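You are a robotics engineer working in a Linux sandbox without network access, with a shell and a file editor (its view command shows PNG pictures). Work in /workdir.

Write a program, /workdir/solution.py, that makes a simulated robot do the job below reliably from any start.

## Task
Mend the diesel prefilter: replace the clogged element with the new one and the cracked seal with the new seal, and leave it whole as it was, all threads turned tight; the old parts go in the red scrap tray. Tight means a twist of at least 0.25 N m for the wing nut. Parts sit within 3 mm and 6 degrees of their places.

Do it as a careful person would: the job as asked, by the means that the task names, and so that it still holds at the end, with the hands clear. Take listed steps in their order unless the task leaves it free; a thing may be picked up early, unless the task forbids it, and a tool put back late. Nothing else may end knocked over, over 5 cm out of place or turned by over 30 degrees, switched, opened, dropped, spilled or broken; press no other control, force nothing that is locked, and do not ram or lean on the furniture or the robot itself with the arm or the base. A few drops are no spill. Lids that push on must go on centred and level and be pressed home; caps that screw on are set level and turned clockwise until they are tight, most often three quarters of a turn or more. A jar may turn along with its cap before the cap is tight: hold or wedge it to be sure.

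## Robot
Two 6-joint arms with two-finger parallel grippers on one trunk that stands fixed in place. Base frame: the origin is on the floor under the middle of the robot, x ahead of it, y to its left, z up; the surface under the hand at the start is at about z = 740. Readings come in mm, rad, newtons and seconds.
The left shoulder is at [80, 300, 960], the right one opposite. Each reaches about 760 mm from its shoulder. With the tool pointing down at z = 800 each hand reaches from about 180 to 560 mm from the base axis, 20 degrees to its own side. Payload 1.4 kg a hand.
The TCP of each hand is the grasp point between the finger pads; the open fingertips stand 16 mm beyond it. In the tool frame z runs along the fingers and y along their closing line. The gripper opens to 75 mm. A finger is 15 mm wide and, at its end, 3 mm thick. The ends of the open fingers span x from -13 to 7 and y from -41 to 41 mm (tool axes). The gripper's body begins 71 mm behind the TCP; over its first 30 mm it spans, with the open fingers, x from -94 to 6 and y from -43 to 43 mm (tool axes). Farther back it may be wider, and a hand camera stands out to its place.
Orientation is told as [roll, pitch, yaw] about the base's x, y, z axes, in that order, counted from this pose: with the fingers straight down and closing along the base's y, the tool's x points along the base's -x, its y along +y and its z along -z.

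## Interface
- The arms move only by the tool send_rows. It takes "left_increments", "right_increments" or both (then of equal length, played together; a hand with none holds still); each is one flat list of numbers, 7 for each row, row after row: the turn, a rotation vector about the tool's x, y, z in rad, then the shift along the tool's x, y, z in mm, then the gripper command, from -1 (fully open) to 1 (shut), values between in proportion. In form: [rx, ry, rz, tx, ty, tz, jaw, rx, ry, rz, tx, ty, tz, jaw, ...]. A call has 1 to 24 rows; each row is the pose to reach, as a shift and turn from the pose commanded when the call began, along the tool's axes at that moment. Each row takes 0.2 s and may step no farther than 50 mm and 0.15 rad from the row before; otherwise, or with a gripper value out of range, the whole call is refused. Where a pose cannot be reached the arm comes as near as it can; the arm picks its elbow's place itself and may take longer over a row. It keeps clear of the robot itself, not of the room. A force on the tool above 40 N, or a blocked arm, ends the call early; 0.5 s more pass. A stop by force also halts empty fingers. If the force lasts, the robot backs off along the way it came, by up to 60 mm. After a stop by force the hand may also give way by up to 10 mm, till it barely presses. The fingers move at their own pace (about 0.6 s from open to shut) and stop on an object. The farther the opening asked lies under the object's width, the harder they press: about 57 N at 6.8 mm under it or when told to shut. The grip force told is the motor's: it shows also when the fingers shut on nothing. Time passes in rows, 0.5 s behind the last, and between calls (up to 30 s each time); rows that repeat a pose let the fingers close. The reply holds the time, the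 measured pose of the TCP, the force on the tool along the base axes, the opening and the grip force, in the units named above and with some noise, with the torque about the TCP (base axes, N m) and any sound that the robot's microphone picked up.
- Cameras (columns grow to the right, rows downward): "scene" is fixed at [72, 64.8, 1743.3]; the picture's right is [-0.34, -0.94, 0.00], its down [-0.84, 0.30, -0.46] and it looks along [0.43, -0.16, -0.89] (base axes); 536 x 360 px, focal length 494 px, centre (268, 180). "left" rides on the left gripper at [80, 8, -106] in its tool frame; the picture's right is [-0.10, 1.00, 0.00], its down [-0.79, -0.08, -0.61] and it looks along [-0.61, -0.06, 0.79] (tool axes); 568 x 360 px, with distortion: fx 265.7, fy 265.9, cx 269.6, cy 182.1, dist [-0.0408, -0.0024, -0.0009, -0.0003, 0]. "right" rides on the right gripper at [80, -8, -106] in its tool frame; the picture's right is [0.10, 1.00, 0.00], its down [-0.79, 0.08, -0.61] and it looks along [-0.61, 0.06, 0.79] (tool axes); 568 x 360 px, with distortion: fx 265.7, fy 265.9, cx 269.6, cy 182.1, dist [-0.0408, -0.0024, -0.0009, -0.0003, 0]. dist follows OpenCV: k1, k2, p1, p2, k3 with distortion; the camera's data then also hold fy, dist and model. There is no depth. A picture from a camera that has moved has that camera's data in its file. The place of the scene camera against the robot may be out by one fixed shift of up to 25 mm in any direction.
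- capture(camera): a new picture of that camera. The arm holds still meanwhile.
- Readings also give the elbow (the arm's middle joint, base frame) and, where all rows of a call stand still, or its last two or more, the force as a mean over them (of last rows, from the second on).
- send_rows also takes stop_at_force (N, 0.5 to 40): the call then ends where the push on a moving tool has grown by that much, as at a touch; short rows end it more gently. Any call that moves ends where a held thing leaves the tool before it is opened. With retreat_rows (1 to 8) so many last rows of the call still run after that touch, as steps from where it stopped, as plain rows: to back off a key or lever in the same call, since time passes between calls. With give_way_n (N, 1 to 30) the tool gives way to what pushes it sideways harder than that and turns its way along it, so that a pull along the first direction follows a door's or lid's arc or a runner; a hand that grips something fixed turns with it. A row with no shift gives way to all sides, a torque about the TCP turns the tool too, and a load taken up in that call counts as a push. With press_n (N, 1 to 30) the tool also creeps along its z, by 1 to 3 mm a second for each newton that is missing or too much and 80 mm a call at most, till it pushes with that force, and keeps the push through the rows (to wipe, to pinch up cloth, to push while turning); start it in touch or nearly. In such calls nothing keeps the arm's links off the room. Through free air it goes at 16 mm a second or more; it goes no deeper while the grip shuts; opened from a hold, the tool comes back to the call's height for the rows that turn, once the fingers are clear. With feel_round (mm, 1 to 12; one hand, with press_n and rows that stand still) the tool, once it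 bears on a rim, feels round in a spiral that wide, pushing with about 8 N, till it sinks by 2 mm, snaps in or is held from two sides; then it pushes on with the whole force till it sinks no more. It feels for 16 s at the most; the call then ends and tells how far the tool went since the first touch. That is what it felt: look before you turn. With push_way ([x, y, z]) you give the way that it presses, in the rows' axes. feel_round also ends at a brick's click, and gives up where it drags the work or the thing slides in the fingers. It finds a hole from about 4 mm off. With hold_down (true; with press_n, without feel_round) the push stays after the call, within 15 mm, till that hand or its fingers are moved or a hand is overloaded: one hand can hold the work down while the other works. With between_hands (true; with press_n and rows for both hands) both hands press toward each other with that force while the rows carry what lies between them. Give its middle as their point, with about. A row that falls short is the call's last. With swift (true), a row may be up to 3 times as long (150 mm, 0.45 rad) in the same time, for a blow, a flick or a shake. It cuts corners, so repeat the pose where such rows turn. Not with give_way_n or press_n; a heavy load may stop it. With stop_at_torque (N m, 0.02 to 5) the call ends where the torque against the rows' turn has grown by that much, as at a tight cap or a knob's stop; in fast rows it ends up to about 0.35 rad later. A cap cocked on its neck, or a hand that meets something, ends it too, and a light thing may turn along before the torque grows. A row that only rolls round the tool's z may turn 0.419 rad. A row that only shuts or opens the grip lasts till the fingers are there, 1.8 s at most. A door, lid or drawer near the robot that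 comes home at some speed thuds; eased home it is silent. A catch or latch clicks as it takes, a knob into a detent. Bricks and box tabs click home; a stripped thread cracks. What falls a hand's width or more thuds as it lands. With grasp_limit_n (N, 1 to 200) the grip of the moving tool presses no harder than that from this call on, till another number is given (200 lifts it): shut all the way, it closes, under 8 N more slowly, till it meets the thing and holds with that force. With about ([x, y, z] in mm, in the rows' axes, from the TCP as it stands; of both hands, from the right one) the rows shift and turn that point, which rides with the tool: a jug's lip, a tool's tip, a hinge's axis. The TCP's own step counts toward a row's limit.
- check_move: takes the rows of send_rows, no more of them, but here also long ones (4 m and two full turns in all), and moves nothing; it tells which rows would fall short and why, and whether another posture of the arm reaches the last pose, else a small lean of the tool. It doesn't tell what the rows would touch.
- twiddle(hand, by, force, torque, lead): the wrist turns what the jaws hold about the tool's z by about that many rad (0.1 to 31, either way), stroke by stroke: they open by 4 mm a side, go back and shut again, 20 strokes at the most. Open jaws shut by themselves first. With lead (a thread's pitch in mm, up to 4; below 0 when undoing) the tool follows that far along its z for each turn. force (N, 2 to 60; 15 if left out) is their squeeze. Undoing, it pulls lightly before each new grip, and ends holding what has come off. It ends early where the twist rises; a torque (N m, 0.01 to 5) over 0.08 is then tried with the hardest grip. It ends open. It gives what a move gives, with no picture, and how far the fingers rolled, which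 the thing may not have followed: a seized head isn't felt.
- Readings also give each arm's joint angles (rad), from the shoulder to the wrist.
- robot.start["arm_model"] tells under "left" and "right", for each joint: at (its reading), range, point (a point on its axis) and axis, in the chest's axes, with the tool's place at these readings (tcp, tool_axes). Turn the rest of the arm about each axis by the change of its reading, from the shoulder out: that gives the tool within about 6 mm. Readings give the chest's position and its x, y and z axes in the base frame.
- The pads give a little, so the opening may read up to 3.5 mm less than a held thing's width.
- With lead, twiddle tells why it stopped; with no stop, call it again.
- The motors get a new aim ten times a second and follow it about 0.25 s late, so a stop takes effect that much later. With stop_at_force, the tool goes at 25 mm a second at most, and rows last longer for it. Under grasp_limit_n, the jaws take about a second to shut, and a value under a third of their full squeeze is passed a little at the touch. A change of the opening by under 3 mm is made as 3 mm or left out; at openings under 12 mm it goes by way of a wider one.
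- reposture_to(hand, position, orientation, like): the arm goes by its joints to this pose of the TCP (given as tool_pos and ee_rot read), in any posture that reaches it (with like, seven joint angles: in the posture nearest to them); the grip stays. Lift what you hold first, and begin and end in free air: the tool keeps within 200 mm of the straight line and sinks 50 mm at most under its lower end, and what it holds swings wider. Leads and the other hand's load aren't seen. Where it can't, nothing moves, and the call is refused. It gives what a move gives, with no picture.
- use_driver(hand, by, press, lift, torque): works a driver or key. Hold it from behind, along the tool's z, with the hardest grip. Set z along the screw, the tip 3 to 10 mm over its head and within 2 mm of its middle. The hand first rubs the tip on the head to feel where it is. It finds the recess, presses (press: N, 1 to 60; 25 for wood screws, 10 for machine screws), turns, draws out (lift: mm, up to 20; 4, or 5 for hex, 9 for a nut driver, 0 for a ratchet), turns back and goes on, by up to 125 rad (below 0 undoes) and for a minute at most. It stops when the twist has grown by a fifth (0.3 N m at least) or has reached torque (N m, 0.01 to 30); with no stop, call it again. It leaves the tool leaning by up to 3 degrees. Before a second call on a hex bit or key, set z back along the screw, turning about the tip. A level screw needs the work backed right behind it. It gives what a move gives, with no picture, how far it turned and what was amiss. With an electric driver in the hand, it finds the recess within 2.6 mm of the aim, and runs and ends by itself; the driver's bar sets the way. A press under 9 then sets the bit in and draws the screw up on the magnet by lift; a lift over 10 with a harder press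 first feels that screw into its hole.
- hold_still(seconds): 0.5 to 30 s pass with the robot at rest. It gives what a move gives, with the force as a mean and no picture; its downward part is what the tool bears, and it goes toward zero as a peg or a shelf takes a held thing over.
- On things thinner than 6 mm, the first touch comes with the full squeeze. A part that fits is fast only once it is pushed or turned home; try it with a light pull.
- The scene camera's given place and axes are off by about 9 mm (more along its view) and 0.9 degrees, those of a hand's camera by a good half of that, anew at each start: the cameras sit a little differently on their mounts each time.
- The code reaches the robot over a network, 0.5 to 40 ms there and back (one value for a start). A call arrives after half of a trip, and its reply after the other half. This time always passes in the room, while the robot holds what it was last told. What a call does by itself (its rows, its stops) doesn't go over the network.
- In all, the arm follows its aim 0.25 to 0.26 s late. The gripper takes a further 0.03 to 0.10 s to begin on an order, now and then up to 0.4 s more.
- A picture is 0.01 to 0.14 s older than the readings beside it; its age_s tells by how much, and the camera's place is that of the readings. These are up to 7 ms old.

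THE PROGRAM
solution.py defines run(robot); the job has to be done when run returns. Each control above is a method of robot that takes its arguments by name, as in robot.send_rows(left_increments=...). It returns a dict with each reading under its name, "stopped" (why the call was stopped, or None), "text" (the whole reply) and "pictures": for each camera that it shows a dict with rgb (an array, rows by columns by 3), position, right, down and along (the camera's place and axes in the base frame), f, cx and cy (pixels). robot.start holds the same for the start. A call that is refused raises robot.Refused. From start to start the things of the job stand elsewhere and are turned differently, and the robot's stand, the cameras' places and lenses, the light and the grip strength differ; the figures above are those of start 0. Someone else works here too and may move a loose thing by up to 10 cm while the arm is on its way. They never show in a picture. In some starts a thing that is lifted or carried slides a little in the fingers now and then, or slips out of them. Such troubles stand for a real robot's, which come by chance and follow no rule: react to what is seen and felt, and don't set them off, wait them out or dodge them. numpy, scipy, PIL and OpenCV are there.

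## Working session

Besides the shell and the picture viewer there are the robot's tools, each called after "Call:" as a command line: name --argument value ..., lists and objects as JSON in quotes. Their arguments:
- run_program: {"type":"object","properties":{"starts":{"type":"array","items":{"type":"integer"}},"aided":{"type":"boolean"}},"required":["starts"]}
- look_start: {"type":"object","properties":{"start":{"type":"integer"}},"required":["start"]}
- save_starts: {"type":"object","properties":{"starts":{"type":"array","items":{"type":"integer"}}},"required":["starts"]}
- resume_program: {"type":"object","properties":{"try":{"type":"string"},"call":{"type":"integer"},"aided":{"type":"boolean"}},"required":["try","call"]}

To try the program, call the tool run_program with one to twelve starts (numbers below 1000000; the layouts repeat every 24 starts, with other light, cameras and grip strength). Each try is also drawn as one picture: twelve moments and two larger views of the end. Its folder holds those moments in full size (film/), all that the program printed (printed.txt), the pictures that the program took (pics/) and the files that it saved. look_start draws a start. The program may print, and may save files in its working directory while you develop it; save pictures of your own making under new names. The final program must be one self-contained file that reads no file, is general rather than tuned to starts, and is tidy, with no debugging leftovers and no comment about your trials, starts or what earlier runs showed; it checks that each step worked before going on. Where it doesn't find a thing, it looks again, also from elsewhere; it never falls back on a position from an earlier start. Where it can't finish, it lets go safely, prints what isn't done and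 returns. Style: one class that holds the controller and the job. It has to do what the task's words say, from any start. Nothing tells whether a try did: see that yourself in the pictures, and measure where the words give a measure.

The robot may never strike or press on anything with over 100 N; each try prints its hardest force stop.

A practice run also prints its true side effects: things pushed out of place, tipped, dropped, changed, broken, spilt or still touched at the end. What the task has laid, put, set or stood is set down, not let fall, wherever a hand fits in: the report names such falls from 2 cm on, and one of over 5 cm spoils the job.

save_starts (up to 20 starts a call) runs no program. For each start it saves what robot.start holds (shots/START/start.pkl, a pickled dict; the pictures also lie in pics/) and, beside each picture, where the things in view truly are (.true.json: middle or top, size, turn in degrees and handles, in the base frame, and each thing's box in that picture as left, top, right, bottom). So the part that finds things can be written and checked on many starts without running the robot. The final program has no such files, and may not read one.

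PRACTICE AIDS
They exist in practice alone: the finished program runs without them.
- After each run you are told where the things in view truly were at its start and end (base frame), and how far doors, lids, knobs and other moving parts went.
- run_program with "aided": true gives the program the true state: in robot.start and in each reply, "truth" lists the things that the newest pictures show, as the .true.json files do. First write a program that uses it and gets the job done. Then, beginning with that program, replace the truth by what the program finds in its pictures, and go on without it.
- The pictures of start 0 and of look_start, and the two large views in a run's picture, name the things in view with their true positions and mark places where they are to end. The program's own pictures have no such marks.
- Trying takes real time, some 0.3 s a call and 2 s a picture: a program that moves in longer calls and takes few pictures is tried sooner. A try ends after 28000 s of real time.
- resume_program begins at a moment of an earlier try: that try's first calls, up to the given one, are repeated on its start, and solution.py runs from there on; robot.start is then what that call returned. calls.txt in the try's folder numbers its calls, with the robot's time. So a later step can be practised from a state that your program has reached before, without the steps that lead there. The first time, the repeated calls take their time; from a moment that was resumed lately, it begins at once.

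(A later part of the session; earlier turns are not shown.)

```bash
cd /workdir && cat src/10_head.py src/20_shapes.py src/25_parts.py src/27_grips.py
```

```text
"""Mend the diesel prefilter: new element, new seal, old parts into the scrap tray.

The filter is bolted down, so it serves as the landmark on which both arms and their
cameras are calibrated. Every part is found by its colours, measured by its edges,
and measured again in the fingers before it is threaded over the stud.
Lengths are in mm, angles in rad, poses are 4 x 4 matrices.
"""
from contextlib import suppress
from dataclasses import dataclass
from itertools import product
from types import SimpleNamespace
from typing import Callable

import cv2
import numpy as np
from scipy.spatial.transform import Rotation

HANDS = ("right", "left")
BENCH = 740.0
OPEN = 75.0
DEGREE = np.pi / 180
X, Y, Z = np.eye(3)


# ---------------------------------------------------------------- poses

def frame(turn=(0, 0, 0), shift=(0, 0, 0)):
    """Pose(s) from rotation vector(s) and shift(s)."""
    turn, shift = np.broadcast_arrays(np.asarray(turn, float), np.asarray(shift, float))
    pose = np.zeros(turn.shape[:-1] + (4, 4))
    matrices = Rotation.from_rotvec(turn.reshape(-1, 3).copy()).as_matrix()
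    pose[..., :3, :3] = matrices.reshape(turn.shape[:-1] + (3, 3))
    pose[..., :3, 3] = shift
    pose[..., 3, 3] = 1
    return pose


def shifted(shift):
    return frame(shift=shift)


def turned(axis, angle):
    return frame(turn=np.multiply.outer(angle, axis))


def step(change):
    """Pose(s) from six numbers: the shift, then the rotation vector."""
    return frame(change[..., 3:], change[..., :3])


def gap(first, second):
    """The six numbers that lead from the first pose to the second, in the first one's axes."""
    between = np.linalg.inv(first) @ second
    turn = Rotation.from_matrix(between[..., :3, :3].reshape(-1, 3, 3)).as_rotvec()
    return np.concatenate([between[..., :3, 3], turn.reshape(between.shape[:-2] + (3,))], -1)


def carry(pose, points):
    """Points given in a pose's axes, in the axes outside it."""
    return np.atleast_2d(points) @ np.swapaxes(pose[..., :3, :3], -1, -2) + pose[..., None, :3, 3]


def unit(vectors):
    return vectors / (np.linalg.norm(vectors, axis=-1, keepdims=True) + 1e-12)


def wrap(angle, period=2 * np.pi):
    return (angle + period / 2) % period - period / 2


def bearing(vector):
    return np.arctan2(vector[..., 1], vector[..., 0])


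def lean(pose):
    """The angle between a pose's z and the vertical."""
    return np.arccos(np.clip(pose[..., 2, 2], -1, 1))


def tool_pose(position, heading, tilt=0.0):
    """The tool pointing down, its camera looking along the heading, tilted toward the heading."""
    return shifted(position) @ turned(Z, heading) @ turned(Y, np.pi - np.asarray(tilt))


def spread(shift, turn, pose=np.eye(4)):
    """Covariance of a pose, in its own axes, from standard deviations in the axes outside it."""
    sizes = np.r_[np.broadcast_to(shift, 3), np.broadcast_to(turn, 3)]
    root = sizes[:, None] * np.kron(np.eye(2), pose[:3, :3])
    return root.T @ root


def grid(*axes):
    return np.stack(np.meshgrid(*axes, indexing="ij"), -1).reshape(-1, len(axes)).astype(float)



# ---------------------------------------------------------------- shapes
# An edge is a row of ten numbers: point, direction, and the change in red, green, blue and
# saturation that is expected when it is crossed from left to right (all zero: any change).

BRIGHTER = np.array([0.33, 0.34, 0.33, 0])
WARMER = np.array([0.8, 0.2, -1, 0])
REDDER = np.array([1.0, -1, 0, 0])
PALER = np.array([0.0, 0, 0, -1])
ANY = np.zeros(4)
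WOOD, GREY, WHITE, DARK, RED, BLUE, GREEN, YELLOW = range(8)
FACING, BESIDE = 0, 1


def line(start, end, count, change):
    start, end = np.asarray(start, float), np.asarray(end, float)
    points = start + np.outer((np.arange(count) + 0.7) / (count + 0.4), end - start)
    return np.c_[points, np.tile(np.r_[unit(end - start), change], (count, 1))]


def circle(radius, height, count, centre=(0, 0)):
    angle = (np.arange(count) + 0.5) * 2 * np.pi / count
    return np.c_[centre[0] + radius * np.cos(angle), centre[1] + radius * np.sin(angle),
                 np.full(count, height)]


def rim(radius, height, count, change, centre=(0, 0)):
    return np.c_[circle(radius, height, count, centre), np.cross(Z, circle(1, 0, count)),
                 np.tile(change, (count, 1))]


def around(edges, inside, eye):
    """The edges, directed so that the eye has the point inside on their left."""
    points, directions = edges[:, :3], edges[:, 3:6]
    sense = np.sign((np.cross(directions, eye - points) * (points - inside)).sum(1))
    return np.c_[points, directions * sense[:, None], edges[:, 6:]]


def drum(radius, foot, top, eye, change):
    """The outline of an upright cylinder."""
    edges = []
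    for height, open_end in ((foot, eye[2] < foot), (top, eye[2] > top)):
        end = rim(radius, height, int(12 + 1.5 * radius), change)
        edges.append(end[(end[:, :2] @ eye[:2] > radius ** 2) != open_end])
    half = np.arccos(min(1.0, radius / (np.hypot(*eye[:2]) + 1e-9)))
    if half > 0.6:
        for angle in bearing(eye) + np.array([half, -half]):
            side = radius * np.array([np.cos(angle), np.sin(angle)])
            edges.append(line([*side, foot], [*side, top], int((top - foot) / 4.5), change))
    return around(np.concatenate(edges), Z * (foot + top) / 2, eye)


def bore(radius, foot, top, eye, change):
    """The mouth of a hole, at the end that is turned to the eye."""
    height = top if eye[2] > top else foot
    edges = around(rim(radius, height, 14, change), Z * height, eye)
    return edges if abs(unit(eye - Z * (foot + top) / 2)[2]) > 0.45 else edges[:0]


def slab(low, high, eye, spacing, change, taper=0.0):
    """The outline of a flat box between two corners, its foot set in by the taper."""
    corners = np.array([low[:2], (high[0], low[1]), high[:2], (low[0], high[1])], float)
    sides = []
    for start, end in zip(corners, np.roll(corners, -1, 0)):
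        side = line([*start, high[2]], [*end, high[2]], int(np.hypot(*(end - start)) / spacing), change)
        outward = np.cross(side[0, 3:6], Z)
        down = (low[2] - high[2]) * Z - taper * outward
        if (eye - side[0, :3]) @ np.cross(down, side[0, 3:6]) > 0:
            side[:, :3] += down
        sides.append(side)
    return np.concatenate(sides)


def hoop(radius, thickness, height, eye, change):
    """The outer and inner outline of a ring of round section."""
    outer = rim(radius, height, 40, change)
    points, directions = outer[:, :3], outer[:, 3:6]
    across = thickness * unit(np.cross(directions, eye - points))
    return np.r_[np.c_[points + across, directions, outer[:, 6:]],
                 np.c_[points - across, -directions, outer[:, 6:]]]


def behind(points, eye, cylinder, grown=0.0):
    """Which points an upright cylinder (x, y, radius, foot, top) hides from the eye."""
    x, y, radius, foot, top = cylinder
    ray = eye - points + 1e-9
    ends = (np.array([[foot - grown], [top + grown]]) - points[:, 2]) / ray[:, 2]
    first, last = np.maximum(ends.min(0), 0), np.minimum(ends.max(0), 1)
    offset = points[:, :2] - (x, y)
    nearest = np.clip(-(offset * ray[:, :2]).sum(1) / (ray[:, :2] ** 2).sum(1), first, last)
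    miss = np.linalg.norm(offset + nearest[:, None] * ray[:, :2], axis=1)
    return (first < last) & (miss < radius + grown)


def distance(shape, points):
    """How far points, given in a thing's axes, lie outside its cylinders and boxes."""
    def outside(*excess):
        return (np.sqrt(sum(np.maximum(part, 0) ** 2 for part in excess))
                + np.minimum(np.max(excess, axis=0), 0))

    x, y, z = points.T
    return np.min(
        [outside(np.hypot(x - at_x, y - at_y) - radius, np.maximum(foot - z, z - top))
         for at_x, at_y, radius, foot, top in shape.cylinders]
        + [outside(*(np.abs(carry(np.linalg.inv(middle), points)) - half).T)
           for middle, half in shape.boxes], axis=0)


def box(low, high, pose=np.eye(4)):
    """A box between two corners, as the pose of its middle and its half sizes."""
    return pose @ shifted(np.add(low, high) / 2), np.subtract(high, low) / 2


def skin(low, high, spacing):
    """Points on the faces of a box."""
    points = grid(*(np.linspace(a, b, int((b - a) / spacing) + 2) for a, b in zip(low, high)))
    return points[((points == low) | (points == high)).any(1)]


def patch(points, colour, weight, normals=(0, 0, 0), kind=FACING):
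    """Where a colour is expected or, with a negative weight, not expected.

    A point counts where its normal faces the eye (zero: always) or, if it lies beside
    the thing, where its normal stands across the view.
    """
    points = np.atleast_2d(points)
    return np.c_[points, np.broadcast_to(normals, points.shape),
                 np.tile([colour, weight / len(points), kind], (len(points), 1))]


def mantle(radius, heights, colour, weight, kind=FACING):
    """Patches round an upright cylinder."""
    return np.concatenate([patch(circle(radius, height, 12), colour, weight / len(heights),
                                 circle(1, 0, 12), kind) for height in heights])


def lid(radius, height, sense, colour, weight):
    """Patches on a cylinder's end: its colour inside the rim, and another one outside."""
    return np.concatenate([patch(circle(0.6 * radius, height, 5), colour, weight / 4, sense * Z),
                           patch(circle(radius - 2.5, height, 9), colour, weight / 2, sense * Z),
                           patch(circle(radius + 5, height, 9), colour, -weight / 2, sense * Z)])


# ---------------------------------------------------------------- the gripper

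FINGER_OUTLINE = np.array([
    (6.4, 20.5, -46), (6.1, 13.3, -28), (5.2, 7.3, -11), (5.2, 5.5, 0), (5.05, 2.7, 15.5),
    (4.5, 1.6, 16), (4.5, 0.25, 16), (-6.5, 0.25, 15.8), (-15.7, 0.1, 5), (-28.6, 0.75, -10),
    (-48.3, 2.1, -32)])
FINGERTIP = 16.0


def finger_edges(opening):
    edges = []
    for side in (1, -1):
        outline = (FINGER_OUTLINE + Y * opening / 2) * (1, side, 1)
        edges += [line(a, b, 4, side * BRIGHTER) for a, b in zip(outline, outline[1:])]
    return np.concatenate(edges)


def gripper_balls(opening):
    """Balls (x, y, z, radius) in the tool's axes that stand for fingers, rail, camera and wrist.

    The radii at the fingertips are negative: they are placed exactly, and may touch lightly.
    """
    front, back = FINGER_OUTLINE[:5], FINGER_OUTLINE[:6:-1]
    finger = []
    for z in (16, 12, 7, 1, -6, -14, -22, -30, -38, -46):
        last, first = np.interp(z, front[:, 2], front[:, 0]), np.interp(z, back[:, 2], back[:, 0])
        first -= max(0, back[0, 2] - z)
        thickness = np.interp(z, front[:, 2], front[:, 1])
        for share in np.linspace(0, 1, int((last - first) / 11) + 2):
            x = first + share * (last - first)
            finger += [(x, opening / 2, z), (x, opening / 2 + thickness * (0.5 + share / 2), z)]
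    half = max(58, opening / 2 + 31)
    points = np.r_[finger, np.multiply(finger, (1, -1, 1)),
                   grid(np.linspace(-94, 7, 10), np.linspace(-half, half, 13), [-55]),
                   grid([-94, 7], np.linspace(-half, half, 13), [-72, -90]),
                   grid(np.linspace(-80, -7, 5), [-half, half], [-72, -90])]
    return np.r_[np.c_[points, np.interp(points[:, 2], (-55, -14, 12), (0, -3, -10))],
                 grid([-45], [0], [-110, -140], [32]), grid([-45], [0], [-180, -220], [45]),
                 grid([5, 25, 45, 65], [-10, 10], [-123], [7]), grid([85], [-14, 14], [-120], [20])]


# ---------------------------------------------------------------- the things
# Each thing's origin is in the middle of its foot, with z up as it stands in the filter.

SEAL_RADIUS = 26.0
SPIGOT_TOP, STUD_TOP = 63.0, 161.0
PITCH, NUT_FREE = 1.25, 155.5
WING = np.array([(9.5, 3.6), (14.5, 4.5), (22.6, 12), (21.7, 22.3), (14.5, 22.5), (9.5, 15.2)])
SEATS = {"old seal": 50, "new seal": 50, "old element": 63, "new element": 63,
         "collar": 123, "bowl": 56, "nut": 148}
RINGS = ("old seal", "new seal")


@dataclass
class Shape:
    """What a thing looks like, what room it takes, and how it can lie on the bench."""

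    edges: Callable
    patches: list
    colour: int
    middle: tuple
    cylinders: list = ()
    boxes: list = ()
    rests: list = (np.eye(4),)
    symmetry: float = 0.0
    stride: float = 6.0
    yaw_stride: float = 0.25
    hollow: float = 8.0

    def __post_init__(self):
        self.patches = np.concatenate(self.patches)
        self.shell = np.concatenate(
            [circle(radius, height, 4 * int(radius / 6 + 1), (x, y))
             for x, y, radius, foot, top in self.cylinders for height in (foot, top)]
            + [carry(middle, skin(-half, half, 1000)) for middle, half in self.boxes] + [[(0, 0, 0)]])
        self.bounds = self.shell.min(0), self.shell.max(0)


def head_edges(eye):
    washers = [rim(7.95, 10, 10, -BRIGHTER, centre) for centre in product((-37, 37), (-62, 62))]
    return np.concatenate([
        slab((-49.5, -74.55, 3.2), (49.5, 74.55, 7.4), eye, 5, WARMER),
        slab((-47.95, -45.1, 9.1), (-36.15, 45.1, 9.1), eye, 3.9, -BRIGHTER),
        rim(33.6, 34, 16, ANY), *washers])


def nut_edges(eye):
    hub = drum(9.1, 0.3, 13.6, eye, PALER)
    edges = [hub[np.abs(hub[:, 0]) > 4], bore(4.5, 0, 13.8, eye, BRIGHTER)]
    for side in (1, -1):
        corners = np.c_[np.zeros(len(WING)), WING * (side, 1)]
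        for start, end in zip(corners, corners[1:]):
            in_view = side * np.cross(end - start, X) @ (eye - start) > 0
            face = 2.1 * X * np.sign(eye[0]) * (-1 if in_view else 1)
            edge = line(start + face, end + face, int(np.linalg.norm(end - start) / 2), PALER)
            edges.append(around(edge, corners.mean(0), eye))
    return np.concatenate(edges)


def collar_edges(eye):
    return np.r_[drum(16.9, 0.3, 2.7, eye, ANY), drum(11.9, 3, 19, eye, ANY),
                 bore(6.3, 0, 19, eye, BRIGHTER)]


def bowl_edges(eye):
    top = rim(27.4, 91.7, 48, ANY)
    return np.r_[drum(27.75, 83, 91.8, eye, ANY), bore(4.6, 83, 92, eye, ANY),
                 top[top[:, :2] @ unit(eye[:2]) > 12]]


def leaflet_edges(eye):
    left, right = carry(LEAFLET_FACE, [(0, 210, 0), (0, 210, 200), (0, -210, 0), (0, -210, 200)]
                        ).reshape(2, 2, 3)
    return np.r_[line(left[1], left[0], 12, -PALER), line(left[0], right[0], 40, -PALER),
                 line(right[0], right[1], 12, -PALER)]


def lying(height, middle, pitch=np.pi / 2):
    """The pose of a thing that has fallen over, with the middle of its axis at this height."""
    return frame(pitch * Y, height * Z) @ shifted(-middle * Z)


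def element(caps, pleats):
    def edges(eye):
        end = rim(20.2, 59.5 if eye[2] > 30 else 0.5, 40, ANY)
        return np.r_[drum(20.2, 0.3, 59.7, eye, ANY), bore(6.15, 0, 60, eye, BRIGHTER),
                     end[end[:, :2] @ unit(eye[:2]) > 9]]

    return Shape(
        edges, [lid(20, 60, 1, caps, 1), lid(20, 0, -1, caps, 1),
                mantle(20, (9, 30, 51), pleats, 2), mantle(26, (10, 30, 50), pleats, -3, BESIDE),
                patch([(0, 0, -9), (0, 0, 69)], pleats, -0.4, [-Z, Z], BESIDE)],
        pleats, (0, 0, 30), cylinders=[(0, 0, 20.3, 0, 60)], rests=[np.eye(4), lying(20.3, 30)])


def seal(colour, change, rests):
    return Shape(
        lambda eye: hoop(SEAL_RADIUS, 3.1, 3, eye, change),
        [patch(circle(SEAL_RADIUS, 3, 24), colour, 2), patch(circle(15, 3, 8), colour, -0.5),
         patch(circle(35, 3, 12), colour, -0.5)],
        colour, (0, 0, 3), cylinders=[(*at[:2], 3, 0.5, 5.5) for at in circle(SEAL_RADIUS, 0, 20)],
        rests=rests, stride=4, hollow=26)


LEAFLET_FACE = frame(30 * DEGREE * Y, -96 * X)
BARE_BENCH = patch(np.r_[circle(15, 0, 4), circle(45, 0, 8)], WOOD, 1)
TRAY_RIM = slab((-63.5, -93.3, 30), (63.5, 93.3, 30), Z, 30, ANY)
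TRAY_OUTWARD = np.cross(TRAY_RIM[:, 3:6], Z)
SHAPES = {
    "head": Shape(
        head_edges,
        [patch(grid([-2, 2], [-68, -63], [23]), BLUE, 2, unit(0.6 * Z - Y)),
         patch(grid([-2, 2], [63, 68], [23]), RED, 2, unit(0.6 * Z + Y)),
         patch(grid([-42], [-42, 42], [9]), WHITE, 0.5),
         patch(grid([-44, -30, 22, 44], [-69, -50, 50, 69], [8]), GREY, 3),
         patch(grid([-58, 58], [-66, -40, 40, 66], [4]), WOOD, 1.5),
         patch(grid([-42, -25, 25, 42], [-83, 83], [4]), WOOD, 1.5)],
        GREY, (0, 0, 4), symmetry=2 * np.pi, stride=9, hollow=15, boxes=[box((-50, -75, 0), (50, 75, 9))],
        cylinders=[(0, 0, 33.6, 8, 34), (0, 0, 27, 34, 50), (0, 0, 22, 50, SPIGOT_TOP),
                   (0, 0, 5.5, SPIGOT_TOP, 135), (0, 0, 4, 135, STUD_TOP)]
        + [(0, y, 9.5, 12, 30) for y in (-66, -54, -41, 41, 54, 66)]),
    "nut": Shape(
        nut_edges,
        [patch(grid([0], [-19, -14, 14, 19], [12, 18]), YELLOW, 2), mantle(8, [6], YELLOW, 2),
         patch(grid([0], [-29, 29], [8, 18]), YELLOW, -0.8), mantle(15, [2], YELLOW, -1, BESIDE),
         patch(grid([-16, 16], [-19, 19], [14]), YELLOW, -0.8)],
        YELLOW, (0, 0, 7), symmetry=np.pi, stride=4,
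        cylinders=[(0, 0, 9.3, 0, 14)] + [(0, y, 2.5, 8, 23) for y in (-20, -16, -12, 12, 16, 20)]),
    "collar": Shape(
        collar_edges,
        [patch(circle(9.5, 19, 8), WHITE, 1), patch(circle(14, 2, 10), GREY, 1),
         patch(circle(23, 1, 12), GREY, -1.5), patch([0, 0, 19], WHITE, -0.2, Z)],
        GREY, (0, 0, 7), cylinders=[(0, 0, 17, 0, 3), (0, 0, 12, 3, 19)], stride=4),
    "bowl": Shape(
        bowl_edges, [lid(29, 89, 1, GREY, 2), mantle(27, [87], GREY, 0.5),
                     mantle(27, (20, 60), GREY, -0.5)],
        GREY, (0, 0, 86), cylinders=[(0, 0, 27.8, 0, 92)]),
    "old element": element(DARK, DARK),
    "new element": element(GREY, YELLOW),
    "old seal": seal(DARK, BRIGHTER, [np.eye(4)]),
    "new seal": seal(GREEN, REDDER, [np.eye(4), shifted(12 * Z)]),
    "rest": Shape(
        lambda eye: slab((-15.8, -39.8, 12), (15.8, 39.8, 12), eye, 3, -BRIGHTER),
        [patch(grid([-10, 10], [-35, 0, 35], [12]), WOOD, 1)],
        WOOD, (0, 0, 12), symmetry=np.pi, boxes=[box((-16, -40, 0), (16, 40, 12))]),
    "tray": Shape(
        lambda eye: slab((-63.5, -93.3, 0), (63.5, 93.3, 30), eye, 9, -REDDER, taper=4),
        [patch(TRAY_RIM[:, :3] - 6 * TRAY_OUTWARD - 6 * Z, RED, 2),
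         patch(TRAY_RIM[:, :3] + 6 * TRAY_OUTWARD, RED, -1.5, -TRAY_OUTWARD),
         patch(TRAY_RIM[:, :3] + 6 * TRAY_OUTWARD - 30 * Z, RED, -1.5, TRAY_OUTWARD)],
        RED, (0, 0, 4), symmetry=np.pi, stride=9, yaw_stride=0.15,
        boxes=[box((-65, -95, 0), (65, 95, 4)), box((-65, -95, 0), (-62, 95, 30)),
               box((62, -95, 0), (65, 95, 30)), box((-65, -95, 0), (65, -92, 30)),
               box((-65, 92, 0), (65, 95, 30))]),
    "leaflet": Shape(
        leaflet_edges,
        [patch(carry(LEAFLET_FACE, grid([0], np.linspace(-204, 204, 12), [6, 130])), GREY, 2),
         patch(carry(LEAFLET_FACE, grid([0], [-204, 204], [30, 60, 90])), WHITE, 1),
         patch(carry(LEAFLET_FACE, grid([0], [-222, 222], [40, 70, 100])), WHITE, -1),
         patch(grid([-106], np.linspace(-200, 200, 12), [0]), WOOD, 1.5)],
        GREY, (-60, 0, 62), symmetry=2 * np.pi, stride=16,
        boxes=[box((0, -210, 0), (200, 210, 306), LEAFLET_FACE)]),
}


# ---------------------------------------------------------------- the grips

@dataclass
class Grip:
    """A way to hold a part: the tool's pose in the part's axes, and how the fingers are set."""

    tool: np.ndarray
    gape: float
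    width: float
    force: float
    cost: float
    backed: bool = False


def across(height, pad, tilts, gape, width, force):
    """Grips across an upright part, with a point of the pads on its axis at this height."""
    return [Grip(tool_pose(height * Z, 0, tilt) @ shifted(np.negative(pad)), gape, width, force,
                 cost=6 * (tilt - 0.25) ** 2) for tilt in tilts]


def by_the_wall():
    """Grips on a ring's wall: upright where the ring is backed from below, else leaning outward."""
    wall = shifted([-SEAL_RADIUS, 0, 3])
    grips = []
    for heading in (np.pi / 2, -np.pi / 2):
        upright = wall @ tool_pose([0, 0, 0], heading, -0.38) @ shifted([3.5, 0, -14])
        leaning = wall @ turned(Y, -0.65) @ tool_pose([0, 0, 12], heading)
        grips += [Grip(upright, 16, 6.3, 25, 0, backed=True), Grip(leaning, 15, 7.5, 25, 1.5)]
    return grips


TRUNK, OTHER_ARM = 105.0, 285.0
NUT_GAPE, NUT_PINCH, NUT_SQUEEZE = 57, 41, 38
SPINS = np.arange(24) * np.pi / 12
TILTS = (-0.2, 0.05, 0.25, 0.45, 0.65, 0.85, 1.05)
GRIPS = {
    "nut": across(16.5, (-2, 0, 5), TILTS, 58, 44.8, 30),
    "bowl": across(72, (-2, 0, 5), TILTS, OPEN, 54.6, 25),
    "collar": across(13, (-1, 0, 11), TILTS, 45, 22.8, 20),
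    "old element": across(46, (-2, 0, 5), TILTS, 60, 39.5, 20),
    "new element": across(46, (-2, 0, 5), TILTS, 60, 39.5, 20),
    "old seal": by_the_wall(),
    "new seal": by_the_wall(),
}
# On the way down the stud: at which heights of its foot a part meets a narrow spot, and with
# which of its own heights; then the height at which it is let go.
GATES = {
    "new seal": ([(66, 0)], 63),
    "new element": ([(STUD_TOP, 0)], SEATS["new element"]),
    "collar": ([(STUD_TOP, 0)], SEATS["collar"]),
    "bowl": ([(145, 0), (75, 86)], SEATS["bowl"]),
    "nut": ([(STUD_TOP, 0)], NUT_FREE),
}


class Setback(Exception):
    """A step did not work out and has to be done again."""
```

```bash
cd /workdir && cat src/30_class.py src/40_vision.py
```

```text
# ---------------------------------------------------------------- the arms' errors
# What is estimated for each arm, as slices of one vector, and how well it is known beforehand.

OFFSETS, SAG, PLAY, MOUNT, STAND = (slice(6 * i, 6 * i + 6) for i in range(5))
USUAL_ERRORS = np.zeros(30)
USUAL_ERRORS[PLAY] = np.array([-0.18, -0.02, 0, 0, -0.09, -0.03]) * DEGREE
ERROR_SIZES = np.r_[
    np.full(6, 2.2 * DEGREE),
    np.array([0.01, 0.8, 0.8, 0.8, 0.8, 0.01]) * DEGREE,
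    np.array([0.1, 0.05, 0.05, 0.05, 0.08, 0.08]) * DEGREE,
    3.5, 3.5, 7, np.full(3, 0.35 * DEGREE),
    20, 20, 15, 1.2 * DEGREE, 1.2 * DEGREE, 3 * DEGREE]
JOINT_SLACK = np.array([0.06, 0.04, 0.04, 0.06, 0.06, 0.06]) * DEGREE
LAG = np.array([3.5, 6, 6, 5, 5.5, 5]) * 1e-3


class PrefilterMender:
    """The controller of both arms, what they see, and the job itself."""

    def __init__(self, robot):
        self.robot = robot
        self.reading = robot.start
        self.arms = [self.build_arm(name) for name in HANDS]
        self.things, self.surveys, self.last_seen, self.setbacks = {}, [], None, 0
        self.random = np.random.default_rng(0)

    # ------------------------------------------------------------ kinematics

    def build_arm(self, name):
        """An arm's link lengths, joint ranges and state, from the model in the first reading."""
        model, used = self.reading["arm_model"][name], [0, 1, 3, 4, 5, 6]
        chest = np.array(self.reading["chest position"])
        points, axes = np.array(model["point"])[used] + chest, np.array(model["axis"])[used]
        tool = frame(Rotation.from_matrix(np.transpose(model["tool_axes"])).as_rotvec(),
                     model["tcp"] + chest)
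        shoulder = np.r_[points[0, :2], points[1, 2]]
        wrist = points[5] + axes[5] * ((points[4] - points[5]) @ axes[5])
        arm = SimpleNamespace(
            name=name, side=np.sign(shoulder[1]), shoulder=shoulder,
            links=np.linalg.norm(np.diff([shoulder, *points[1:4], wrist], axis=0), axis=1),
            wrist=carry(np.linalg.inv(tool), wrist)[0], limits=None,
            errors=USUAL_ERRORS.copy(), doubt=np.diag(ERROR_SIZES ** 2),
            sightings=[], finger_sightings=[], play=np.zeros(6), slack=np.zeros(6),
            gain=np.ones(3, np.float32), width=OPEN, at_home=False, load=None, grip=None, hold=None)
        joints = self.inverse(arm, tool)[0]
        own_axes = gap(tool, self.forward(arm, joints + 0.1 * np.eye(6)))[:, 3:] @ tool[:3, :3].T
        sense = np.sign((own_axes * axes).sum(1))
        room = np.array(model["range"])[used].T - np.array(model["at"])[used]
        arm.limits = np.sort(joints + sense * room, axis=0)
        arm.aim = self.read_pose(arm)
        arm.joints = arm.goal = self.inverse(arm, arm.aim)[0]
        picture = self.reading["pictures"][name]
        axes = np.c_[picture["right"], picture["down"], picture["along"]]
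        camera = frame(Rotation.from_matrix(axes).as_rotvec(), picture["position"])
        arm.mount = np.linalg.inv(arm.aim) @ camera
        return arm

    def read(self, arm, what):
        return np.array(self.reading[f"{arm.name}_{what}"], float)

    def opening(self, arm):
        return float(self.read(arm, "opening"))

    def read_pose(self, arm):
        turn = Rotation.from_euler("xyz", self.read(arm, "ee_rot")).as_rotvec()
        return frame(turn, self.read(arm, "tool_pos")) @ turned(Y, np.pi)

    @staticmethod
    def forward(arm, joints):
        """The tool's pose at these joint angles, for a faultless arm."""
        pitches = np.cumsum(joints[..., 1:4], -1)
        out = arm.links[0] + np.sin(pitches) @ arm.links[1:]
        up = np.cos(pitches) @ arm.links[1:]
        return (frame(np.multiply.outer(joints[..., 0], Z), arm.shoulder)
                @ frame(np.multiply.outer(pitches[..., 2], Y), np.stack([out, 0 * out, up], -1))
                @ turned(X, joints[..., 4]) @ turned(Z, joints[..., 5]) @ shifted(-arm.wrist))

    @staticmethod
    def inverse(arm, pose):
        """Joint angles for a pose, and the angle left to the nearest limit (negative: no reach)."""
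        wrist = carry(pose, arm.wrist)[..., 0, :] - arm.shoulder
        swing = bearing(wrist)
        local = turned(Z, -swing) @ pose
        pitch = np.arctan2(local[..., 0, 2], local[..., 2, 2]) % (2 * np.pi)
        inset, upper, fore, hand = arm.links
        out = np.hypot(wrist[..., 0], wrist[..., 1]) - inset - hand * np.sin(pitch)
        up = wrist[..., 2] - hand * np.cos(pitch)
        stretch = (out ** 2 + up ** 2 - upper ** 2 - fore ** 2) / (2 * upper * fore)
        elbow = np.arccos(np.clip(stretch, -1, 1))
        lift = np.arctan2(out, up) - np.arctan2(fore * np.sin(elbow), upper + fore * np.cos(elbow))
        joints = np.stack([swing, lift, elbow, pitch - lift - elbow,
                           -np.arcsin(np.clip(local[..., 1, 2], -1, 1)),
                           np.arctan2(local[..., 1, 0], local[..., 1, 1])], -1)
        if arm.limits is None:
            return joints, None
        room = np.minimum(joints - arm.limits[0], arm.limits[1] - joints).min(-1)
        return joints, np.minimum(room, elbow - 0.3)

    @staticmethod
    def joint_errors(errors, joints, play):
        """How far the joints truly stand from their readings: offset, sag and play."""
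        upper, fore, hand = np.moveaxis(np.sin(np.cumsum(joints[..., 1:4], -1)), -1, 0)
        weight = np.stack([0 * hand, 0.55 * upper + 0.4 * fore + 0.1 * hand, fore + 0.3 * hand,
                           hand, np.sin(joints[..., 4]), 0 * hand], -1)
        return errors[OFFSETS] + errors[SAG] * weight + errors[PLAY] * play

    @staticmethod
    def stand(arm, errors):
        return shifted(arm.shoulder) @ step(errors[STAND]) @ shifted(-arm.shoulder)

    def true_pose(self, arm, errors, joints, play):
        true_joints = joints + self.joint_errors(errors, joints, play)
        return self.stand(arm, errors) @ self.forward(arm, true_joints)

    def tool(self, arm):
        """Where the tool truly is."""
        return self.true_pose(arm, arm.errors, arm.joints + arm.slack, arm.play)

    def solve(self, arm, pose):
        """The joint readings at which the tool truly has this pose, and the room to the limits."""
        true_joints, room = self.inverse(arm, np.linalg.inv(self.stand(arm, arm.errors)) @ pose)
        joints = true_joints
        for _ in range(2):
            joints = true_joints - self.joint_errors(arm.errors, joints, arm.play)
        joints = joints - arm.slack
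        spare = np.minimum(joints - arm.limits[0], arm.limits[1] - joints).min(-1)
        return joints, np.minimum(np.minimum(spare, joints[..., 2] - 0.3), room)

    # ------------------------------------------------------------ moving

    def note(self, reply):
        """Take in a reply's readings."""
        self.reading = reply
        for arm in self.arms:
            joints = self.inverse(arm, self.read_pose(arm))[0]
            self.track(arm, joints)

    @staticmethod
    def track(arm, joints):
        """Follow on which side each joint's play is taken up."""
        moved = joints - arm.joints
        arm.play = np.clip(arm.play + moved / 0.004, -1, 1)
        arm.slack = arm.slack * np.exp(-np.abs(moved).max() / 0.5)
        arm.joints = joints

    def send(self, arm, path, widths=None, **options):
        """Play a path of joint angles, one row each. Returns why it was stopped, or None.

        Each joint's aim runs ahead by as much as friction makes the joint trail it.
        """
        path = np.atleast_2d(path)
        widths = np.broadcast_to(arm.width if widths is None else widths, len(path))
        ahead, aims = np.zeros(6), []
        for before, joints in zip(np.vstack([arm.goal, path]), path):
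            ahead = np.clip(ahead + (joints - before) / 0.003, -1, 1)
            aims.append(joints + LAG * ahead)
        poses = self.forward(arm, np.array(aims))
        if np.allclose(path, arm.goal, atol=1e-7):
            poses[:] = arm.aim
        for first in range(0, len(poses), 24):
            part = slice(first, first + 24)
            rows = gap(arm.aim, poses[part])
            rows = np.c_[rows[:, 3:], rows[:, :3], np.clip(1 - 2 * widths[part] / OPEN, -1, 1)]
            self.reading = self.robot.send_rows(
                **{f"{arm.name}_increments": rows.round(7).ravel().tolist()}, **options)
            arm.aim, arm.goal, arm.width = poses[part][-1], path[part][-1], widths[part][-1]
            stopped = self.reading["stopped"]
            if "out of reach" in self.reading["text"]:
                stopped = stopped or "out of reach"
            if stopped or "press_n" in options or "give_way_n" in options:
                self.take_over(arm, self.reading)
            else:
                if np.abs(path[part] - arm.joints).max() > 0.05:
                    miss = self.inverse(arm, self.read_pose(arm))[0] - arm.goal
                    for joints in path[part]:
                        self.track(arm, joints + miss)
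                self.note(self.reading)
            if arm.load and ("left the tool" in (stopped or "") or self.opening(arm) < 2.5):
                name, arm.load, self.last_seen = arm.load, None, (self.tool(arm) @ arm.hold)[:3, 3]
                raise Setback(f"the {name} has slipped out of the fingers")
            if stopped:
                return stopped
        return None

    def take_over(self, arm, reply):
        """Go on from where a call that steers by itself has left the arm."""
        self.note(reply)
        arm.aim, arm.goal = self.read_pose(arm), arm.joints

    def trim(self, arm):
        """In free air: put most of what the hand is off its path down to its command."""
        miss = gap(self.forward(arm, arm.goal), self.read_pose(arm))
        size = np.linalg.norm(miss / np.repeat([3, 0.02], 3))
        arm.aim = arm.aim @ step(miss * size ** 2 / (1 + size ** 2))
        arm.goal = arm.joints

    def goal_tool(self, arm):
        """Where the tool would truly be if it followed its path exactly."""
        return self.true_pose(arm, arm.errors, arm.goal + arm.slack, arm.play)

    def paced(self, arm, corners, pace, turn=0.115):
        """Rows along a path of joint angles, none longer than the pace."""
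        corners = np.vstack([arm.goal, corners])
        fine = np.vstack([corners[:1]] + [np.linspace(a, b, 13)[1:]
                                          for a, b in zip(corners, corners[1:])])
        poses = self.forward(arm, fine)
        steps = np.linalg.norm(gap(poses[:-1], poses[1:]).reshape(-1, 2, 3), axis=2)
        return self.rows_by_time(fine, (steps / (pace, turn)).max(1))

    @staticmethod
    def rows_by_time(path, durations):
        time = np.r_[0, np.cumsum(durations + 1e-9)]
        moments = np.linspace(0, time[-1], int(np.ceil(time[-1])) + 1)[1:]
        return np.transpose([np.interp(moments, time, column) for column in path.T])

    def glide(self, arm, goal, pace=20.0, rest=0, **options):
        """Move the tool in a straight line."""
        start = self.goal_tool(arm)
        poses = start @ step(np.outer(np.linspace(0, 1, 9)[1:], gap(start, goal)))
        path = self.paced(arm, self.solve(arm, poses)[0], pace)
        return self.send(arm, np.vstack([path] + [path[-1:]] * rest), **options)

    def settle(self, arm, goal, tolerance, point=(0, 0, 0), tries=6):
        """Nudge the free arm until a point on the tool stands over its goal.

        The last millimetres are made with the wrist, whose friction counts least.
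        """
        for attempt in range(tries + 1):
            tool = self.tool(arm)
            miss = (carry(goal, point) - carry(tool, point))[0]
            near = np.linalg.norm(miss) < 4.5 and np.linalg.norm(gap(tool, goal)[3:]) < 0.025
            if near and np.hypot(*miss[:2]) < tolerance:
                return True
            if attempt == tries:
                return False
            joints = self.solve(arm, goal)[0]
            if near:
                bends = 0.01 * np.eye(6)[3:5]
                bent = self.true_pose(arm, arm.errors, arm.joints + arm.slack + bends, arm.play)
                ways = carry(bent, point)[:, 0] - carry(tool, point)
                joints = arm.joints + np.linalg.solve(ways[:, :2].T, miss[:2]) @ bends
            self.trim(arm)
            self.send(arm, self.paced(arm, joints, 20))

    def jaws(self, arm, width, rows=2, **options):
        """Open or shut the fingers where the hand stands. Returns the opening reached."""
        self.send(arm, np.tile(arm.goal, (rows, 1)), width, **options)
        return self.opening(arm)

    # ------------------------------------------------------------ seeing

    def look(self, arm):
        """A picture of this arm's camera, its colours set by the wood of the bench."""
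        picture = self.robot.capture(camera=arm.name)["pictures"][arm.name]
        image = cv2.GaussianBlur(np.asarray(picture["rgb"], np.float32), (0, 0), 0.6)
        red, blue = self.tints(image)
        wood = (red > 0.12) & (red < 0.5) & (blue < -0.2) & (blue > -0.7) & (image[..., 0] > 60)
        if wood.mean() > 0.05:
            arm.gain = np.float32([163, 125, 86]) / np.median(image[wood], axis=0)
        image = image * arm.gain
        red, blue = self.tints(image)
        view = SimpleNamespace(arm=arm, lens=picture, colours=None, opening=self.opening(arm),
                               image=np.dstack([image, 25 * red - 50 * blue]),
                               joints=arm.joints, play=arm.play, slack=arm.slack)
        view.clear = self.clear_of_fingers(view)
        return view

    @staticmethod
    def tints(image):
        logs = np.log(image[..., :3] + 10)
        return logs[..., 0] - logs[..., 1], logs[..., 2] - logs[..., 1]

    def colours(self, view):
        """For each colour and pixel: 1 where it is that colour, -1 where not, 0 where unknown."""
        if view.colours is None:
            red, blue = self.tints(view.image)
            light = view.image[..., :3].mean(2)
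            grey = (0.24 - np.hypot(red - 0.02, blue + 0.02)) / 0.06
            wood = np.minimum((1 - np.hypot((red - 0.29) / 0.2, (blue + 0.38) / 0.2)) / 0.25,
                              (light - 55) / 15)
            maps = np.clip([
                wood, grey, np.minimum(grey, (light - 125) / 25), (62 - light) / 15,
                np.minimum(red - 0.58, blue + 0.38) / 0.1,
                np.minimum((blue - 0.25) / 0.1, (light - 42) / 10),
                np.minimum(-0.15 - red, -0.15 - blue) / 0.1,
                (-0.62 - blue) / 0.08], -1, 1)
            maps = np.array([cv2.GaussianBlur(layer, (0, 0), 1.0) for layer in maps])
            view.colours = np.pad(maps * view.clear, ((0, 0), (1, 1), (1, 1)))
        return view.colours

    def view_tool(self, view):
        return self.true_pose(view.arm, view.arm.errors, view.joints + view.slack, view.play)

    def camera(self, view):
        return self.view_tool(view) @ view.arm.mount @ step(view.arm.errors[MOUNT])

    @staticmethod
    def project(view, points):
        """Pixels of points given in the camera's axes."""
        lens = view.lens
        depth = np.maximum(points[..., 2], 0.6 * np.hypot(points[..., 0], points[..., 1]) + 1e-6)
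        x, y = points[..., 0] / depth, points[..., 1] / depth
        k1, k2, p1, p2, k3 = lens["dist"]
        square = x * x + y * y
        scale = 1 + square * (k1 + square * (k2 + square * k3))
        column = lens["f"] * (x * scale + 2 * p1 * x * y + p2 * (square + 2 * x * x))
        row = lens["fy"] * (y * scale + 2 * p2 * x * y + p1 * (square + 2 * y * y))
        return np.stack([column + lens["cx"] - 0.5, row + lens["cy"] - 0.5], -1)

    def clear_of_fingers(self, view):
        """The pixels that the gripper leaves free."""
        to_camera = np.linalg.inv(view.arm.mount @ step(view.arm.errors[MOUNT]))
        finger = np.r_[[(7, 31, -73), (7, 25, -55)], FINGER_OUTLINE, [(-90, 2, -71)]]
        outlines = [(finger + Y * view.opening / 2) * (1, side, 1) for side in (1, -1)]
        outlines.append([(7, -62, -69), (7, 62, -69), (7, 62, -130), (7, -62, -130)])
        covered = np.zeros(view.image.shape[:2], np.uint8)
        for outline in outlines:
            pixels = self.project(view, carry(to_camera, outline))
            cv2.fillPoly(covered, [np.round(pixels).astype(np.int32)], 1)
        covered[[0, -1]] = covered[:, [0, -1]] = 1
        return cv2.dilate(covered, np.ones((7, 7), np.uint8)) == 0

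    def in_sight(self, view, points, but=()):
        """Which points the camera sees past the fingers and past the known things."""
        camera = self.camera(view)
        pixels = self.project(view, carry(np.linalg.inv(camera), points))
        pixels = np.clip(np.round(pixels), 0, np.array(view.clear.shape[::-1]) - 1).astype(int)
        held = {view.arm.load: self.view_tool(view) @ view.arm.hold} if view.arm.load else {}
        return view.clear[pixels[:, 1], pixels[:, 0]] & ~self.hidden(camera[:3, 3], points, but, held)

    def hidden(self, eye, points, but=(), held=()):
        """Which points the known things hide from the eye."""
        hidden = np.zeros(len(points), bool)
        for name, pose in {**self.things, **dict(held)}.items():
            if name not in but:
                local = carry(np.linalg.inv(pose), np.r_[points, [eye]])
                for solid in SHAPES[name].cylinders:
                    hidden |= behind(local[:-1], local[-1], solid, 1.5) & ~self.touches(local[:-1], solid)
                    hidden |= behind(local[:-1], local[-1], solid, -0.7)
        return hidden

    @staticmethod
    def touches(points, solid):
        x, y, radius, foot, top = solid
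        return ((np.hypot(points[:, 0] - x, points[:, 1] - y) < radius + 2)
                & (points[:, 2] > foot - 2) & (points[:, 2] < top + 2))

    def visible_edges(self, view, name, pose):
        """A thing's edges that this view can show, in the thing's axes."""
        eye = carry(np.linalg.inv(pose), self.camera(view)[:3, 3])[0]
        edges = SHAPES[name].edges(eye)
        seen = self.in_sight(view, carry(pose, edges[:, :3]), but=[name])
        for solid in SHAPES[name].cylinders:
            seen &= ~behind(edges[:, :3], eye, solid, -0.7)
        return edges[seen]

    def trace(self, view, relative, edges, reach):
        """Search across each edge. Returns the pixels found, their normals, and which count."""
        pixels = self.project(view, carry(relative, edges[:, :3]))
        along = unit(self.project(view, carry(relative, edges[:, :3] + 0.1 * edges[:, 3:6]))
                     - pixels)
        normals = along[:, ::-1] * (-1, 1)
        offsets = np.arange(-reach - 1, reach + 1.01, 0.25)
        across = pixels[:, None] + offsets[:, None] * normals[:, None]
        profile = sum(cv2.remap(view.image, np.float32(across + k * along[:, None]), None,
                                cv2.INTER_LINEAR, borderMode=cv2.BORDER_REPLICATE)
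                      for k in (-1, 0, 1)) / 3
        slope, offsets = (profile[:, 6:] - profile[:, :-6]) / 1.5, offsets[3:-3]
        strength = np.where(edges[:, 6:].any(1)[:, None], (slope * edges[:, None, 6:]).sum(2),
                            np.linalg.norm(slope, axis=2) / np.sqrt(3))
        before, at, after = strength[:, :-2], strength[:, 1:-1], strength[:, 2:]
        merit = at * (at >= before) * (at >= after) * np.exp(-0.5 * (offsets[1:-1] / reach) ** 2)
        best = np.arange(len(edges)), merit.argmax(1)
        fine = (before - after)[best] / (2 * (before - 2 * at + after)[best] - 1e-9)
        found = offsets[1:-1][best[1]] + 0.25 * np.clip(fine, -1, 1)
        return pixels + found[:, None] * normals, normals, merit[best] > 3

    def align(self, views, edges_of, expected, doubt, start=None, reaches=(5, 3, 2, 1.5)):
        """Fit a pose to the edges in the views, given where it is expected and how surely.

        Returns the pose, the share and number of edges that match, and what the pictures
        alone tell: an information matrix and their pull away from the fitted pose.
        """
        pose, prior = expected if start is None else start, np.linalg.inv(doubt)
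        for reach in reaches:
            misses, slopes, found = [np.zeros(0)], [np.zeros((0, 6))], [np.zeros(0, bool)]
            for view in views:
                edges = edges_of(view, pose)
                if len(edges):
                    relative = np.linalg.inv(self.camera(view)) @ pose
                    pixels, normals, good = self.trace(view, relative, edges, reach)
                    trials = relative @ step(np.r_[np.zeros((1, 6)), 1e-4 * np.eye(6)])
                    miss = ((self.project(view, carry(trials, edges[:, :3])) - pixels)
                            * normals).sum(2)
                    misses.append(miss[0])
                    slopes.append((miss[1:] - miss[0]).T / 1e-4)
                    found.append(good)
            miss, slope, found = map(np.concatenate, (misses, slopes, found))
            change, back = np.zeros(6), gap(pose, expected)
            for scale in np.geomspace(reach, reach / 4, 6):
                weight = 1.5 * found / (1 + ((miss + slope @ change) / scale) ** 2)
                information = slope.T @ (slope * weight[:, None])
                change = np.linalg.solve(information + prior,
                                         prior @ back - slope.T @ (weight * miss))
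            pose, miss = pose @ step(change), miss + slope @ change
        matched = found & (np.abs(miss) < 0.9)
        return SimpleNamespace(pose=pose, share=matched.sum() / max(len(miss), 1),
                               count=matched.sum(), information=information,
                               pull=-slope.T @ (weight * miss))

    def likeness(self, views, patches, poses):
        """How well the colours in the views suit each pose, from -1 to 1."""
        total = np.zeros(len(poses))
        for view, first in product(views, range(0, len(poses), 4000)):
            relative = np.linalg.inv(self.camera(view)) @ poses[first:first + 4000]
            points = carry(relative, patches[:, :3])
            normals = patches[:, 3:6] @ np.swapaxes(relative[:, :3, :3], 1, 2)
            maps = self.colours(view)
            pixels = np.clip(self.project(view, points) + 1.5, 0,
                             np.array(maps.shape[:0:-1]) - 1).astype(int)
            slant = (normals * unit(points)).sum(2)
            weights = patches[:, 7] * np.where(patches[:, 8] == BESIDE, abs(slant) < 0.27, slant <= 0)
            values = maps[patches[:, 6].astype(int), pixels[..., 1], pixels[..., 0]]
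            total[first:first + 4000] += (values * weights).sum(1) / np.abs(weights).sum(1)
        return total / len(views)

    def home_in(self, views, patches, pose, doubt):
        """The pose near this one that suits the colours best, by narrowing random trials."""
        mean, cloud, prior = np.zeros(6), doubt, np.linalg.inv(doubt)
        for _ in range(7):
            trials = mean + self.random.normal(size=(600, 6)) @ np.linalg.cholesky(cloud).T
            trials[0] = mean
            merit = (self.likeness(views, patches, pose @ step(trials))
                     - 0.004 * ((trials @ prior) * trials).sum(1))
            best = trials[np.argsort(-merit)[:30]]
            mean, cloud = best[:10].mean(0), np.cov(best.T) + 0.002 * doubt
        return pose @ step(mean)

    # ------------------------------------------------------------ calibrating

    def sight_fingers(self, view):
        """Measure from the open fingers how the camera sits on the hand."""
        arm, tool, edges = view.arm, self.view_tool(view), finger_edges(view.opening)
        swings = gap(np.eye(4), arm.mount @ step(np.diag(ERROR_SIZES[MOUNT]))
                     @ np.linalg.inv(arm.mount))
        starts = [(0, 0, 0)] if arm.finger_sightings else product((-1.2, 0, 1.2), repeat=3)
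        fits = [self.align([view], lambda *_: edges, tool, swings.T @ swings,
                           tool @ step(np.array(start) @ swings[:3]), (12, 7, 4, 2, 1.5))
                for start in starts]
        fit = max(fits, key=lambda fit: fit.share)
        if fit.share > 0.7:
            arm.finger_sightings.append(self.sighting(view, fit, spread(0.1, 0.001)))
            self.calibrate(arm)
            view.clear = self.clear_of_fingers(view)

    def sighting(self, view, fit, slack):
        """What a fit tells about the arm: a pose seen from the camera, and its weight."""
        doubt = np.linalg.inv(fit.information + np.linalg.inv(spread(30, 0.3)))
        seen = np.linalg.inv(self.camera(view)) @ fit.pose
        return SimpleNamespace(joints=view.joints, play=view.play, seen=seen,
                               bias=doubt @ fit.pull,
                               weight=np.linalg.inv(np.linalg.cholesky(doubt + slack)))

    def head_miss(self, arm, errors, joints, play, seen):
        """How far from its place the head appears with these errors."""
        camera = self.true_pose(arm, errors, joints, play) @ arm.mount @ step(errors[MOUNT])
        return gap(self.things["head"], camera @ seen)

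    def calibrate(self, arm):
        """Estimate the arm's errors from all sightings of the head and of the fingers."""
        def stacked(sightings, field):
            return np.array([getattr(sighting, field) for sighting in sightings])

        def misses(errors):
            rows = [gap(np.eye(4), arm.mount @ step(errors[MOUNT]) @ sighting.seen)
                    for sighting in arm.finger_sightings]
            if arm.sightings:
                rows += list(self.head_miss(arm, errors, *(
                    stacked(arm.sightings, field) for field in ("joints", "play", "seen"))))
            return np.einsum("nij,nj->ni", weights, rows + biases)

        everything = arm.finger_sightings + arm.sightings
        weights, biases = stacked(everything, "weight"), stacked(everything, "bias")
        for attempt in range(3):
            miss = misses(arm.errors)
            trust = np.repeat(1 / (1 + (miss ** 2).sum(1) / 20 * (attempt > 0)), 6)
            slope = np.transpose([(misses(arm.errors + 1e-3 * nudge) - miss).ravel() / 1e-3
                                  for nudge in np.diag(ERROR_SIZES)])
            doubt = np.linalg.inv(slope.T @ (slope * trust[:, None]) + np.eye(30))
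            pull = slope.T @ (trust * miss.ravel()) + (arm.errors - USUAL_ERRORS) / ERROR_SIZES
            arm.errors = arm.errors - ERROR_SIZES * (doubt @ pull)
        arm.doubt = doubt * np.outer(ERROR_SIZES, ERROR_SIZES)

    def sight_head(self, view, stack=("head",), start=None):
        """Fix the camera's place by the filter's head, and by parts that sit centred on it."""
        arm, head = view.arm, self.things["head"]

        def edges_of(view, pose):
            known = dict(self.things)
            moved = pose @ np.linalg.inv(head)
            self.things = {name: moved @ place for name, place in known.items()}
            edges = [self.visible_edges(view, name, self.things[name])
                     + SEATS.get(name, 0) * np.eye(10)[2] for name in stack]
            self.things = known
            return np.concatenate(edges)

        seen = np.linalg.inv(self.camera(view)) @ head
        joints = view.joints + view.slack
        by_errors = np.transpose([self.head_miss(arm, arm.errors + nudge, joints, view.play, seen)
                                  for nudge in 1e-5 * np.eye(30)]) / 1e-5
        by_slack = self.head_miss(arm, arm.errors, joints + np.diag(JOINT_SLACK), view.play, seen).T
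        doubt = by_errors @ arm.doubt @ by_errors.T + 6 * by_slack @ by_slack.T + spread(0.3, 0.001)
        if start is None and np.trace(doubt[:3, :3]) > 4 ** 2:
            patches = np.concatenate([SHAPES[name].patches + SEATS.get(name, 0) * np.eye(9)[2]
                                      for name in stack])
            start = self.home_in([view], patches, head, doubt)
        fit = self.align([view], edges_of, head, doubt, start, (7, 5, 3, 2, 1.5))
        if fit.share < 0.6 or fit.count < 45:
            return False
        sighting = self.sighting(view, fit, by_slack @ by_slack.T)
        arm.sightings.append(sighting)
        self.calibrate(arm)
        miss = self.head_miss(arm, arm.errors, view.joints, view.play, sighting.seen)
        miss = sighting.weight.T @ sighting.weight @ (miss + sighting.bias)
        view.slack = -JOINT_SLACK * (by_slack.T @ miss)
        if view.joints is arm.joints:
            arm.slack = view.slack
        return True

    def seat(self, name):
        return self.things["head"] @ shifted(SEATS[name] * Z)
```

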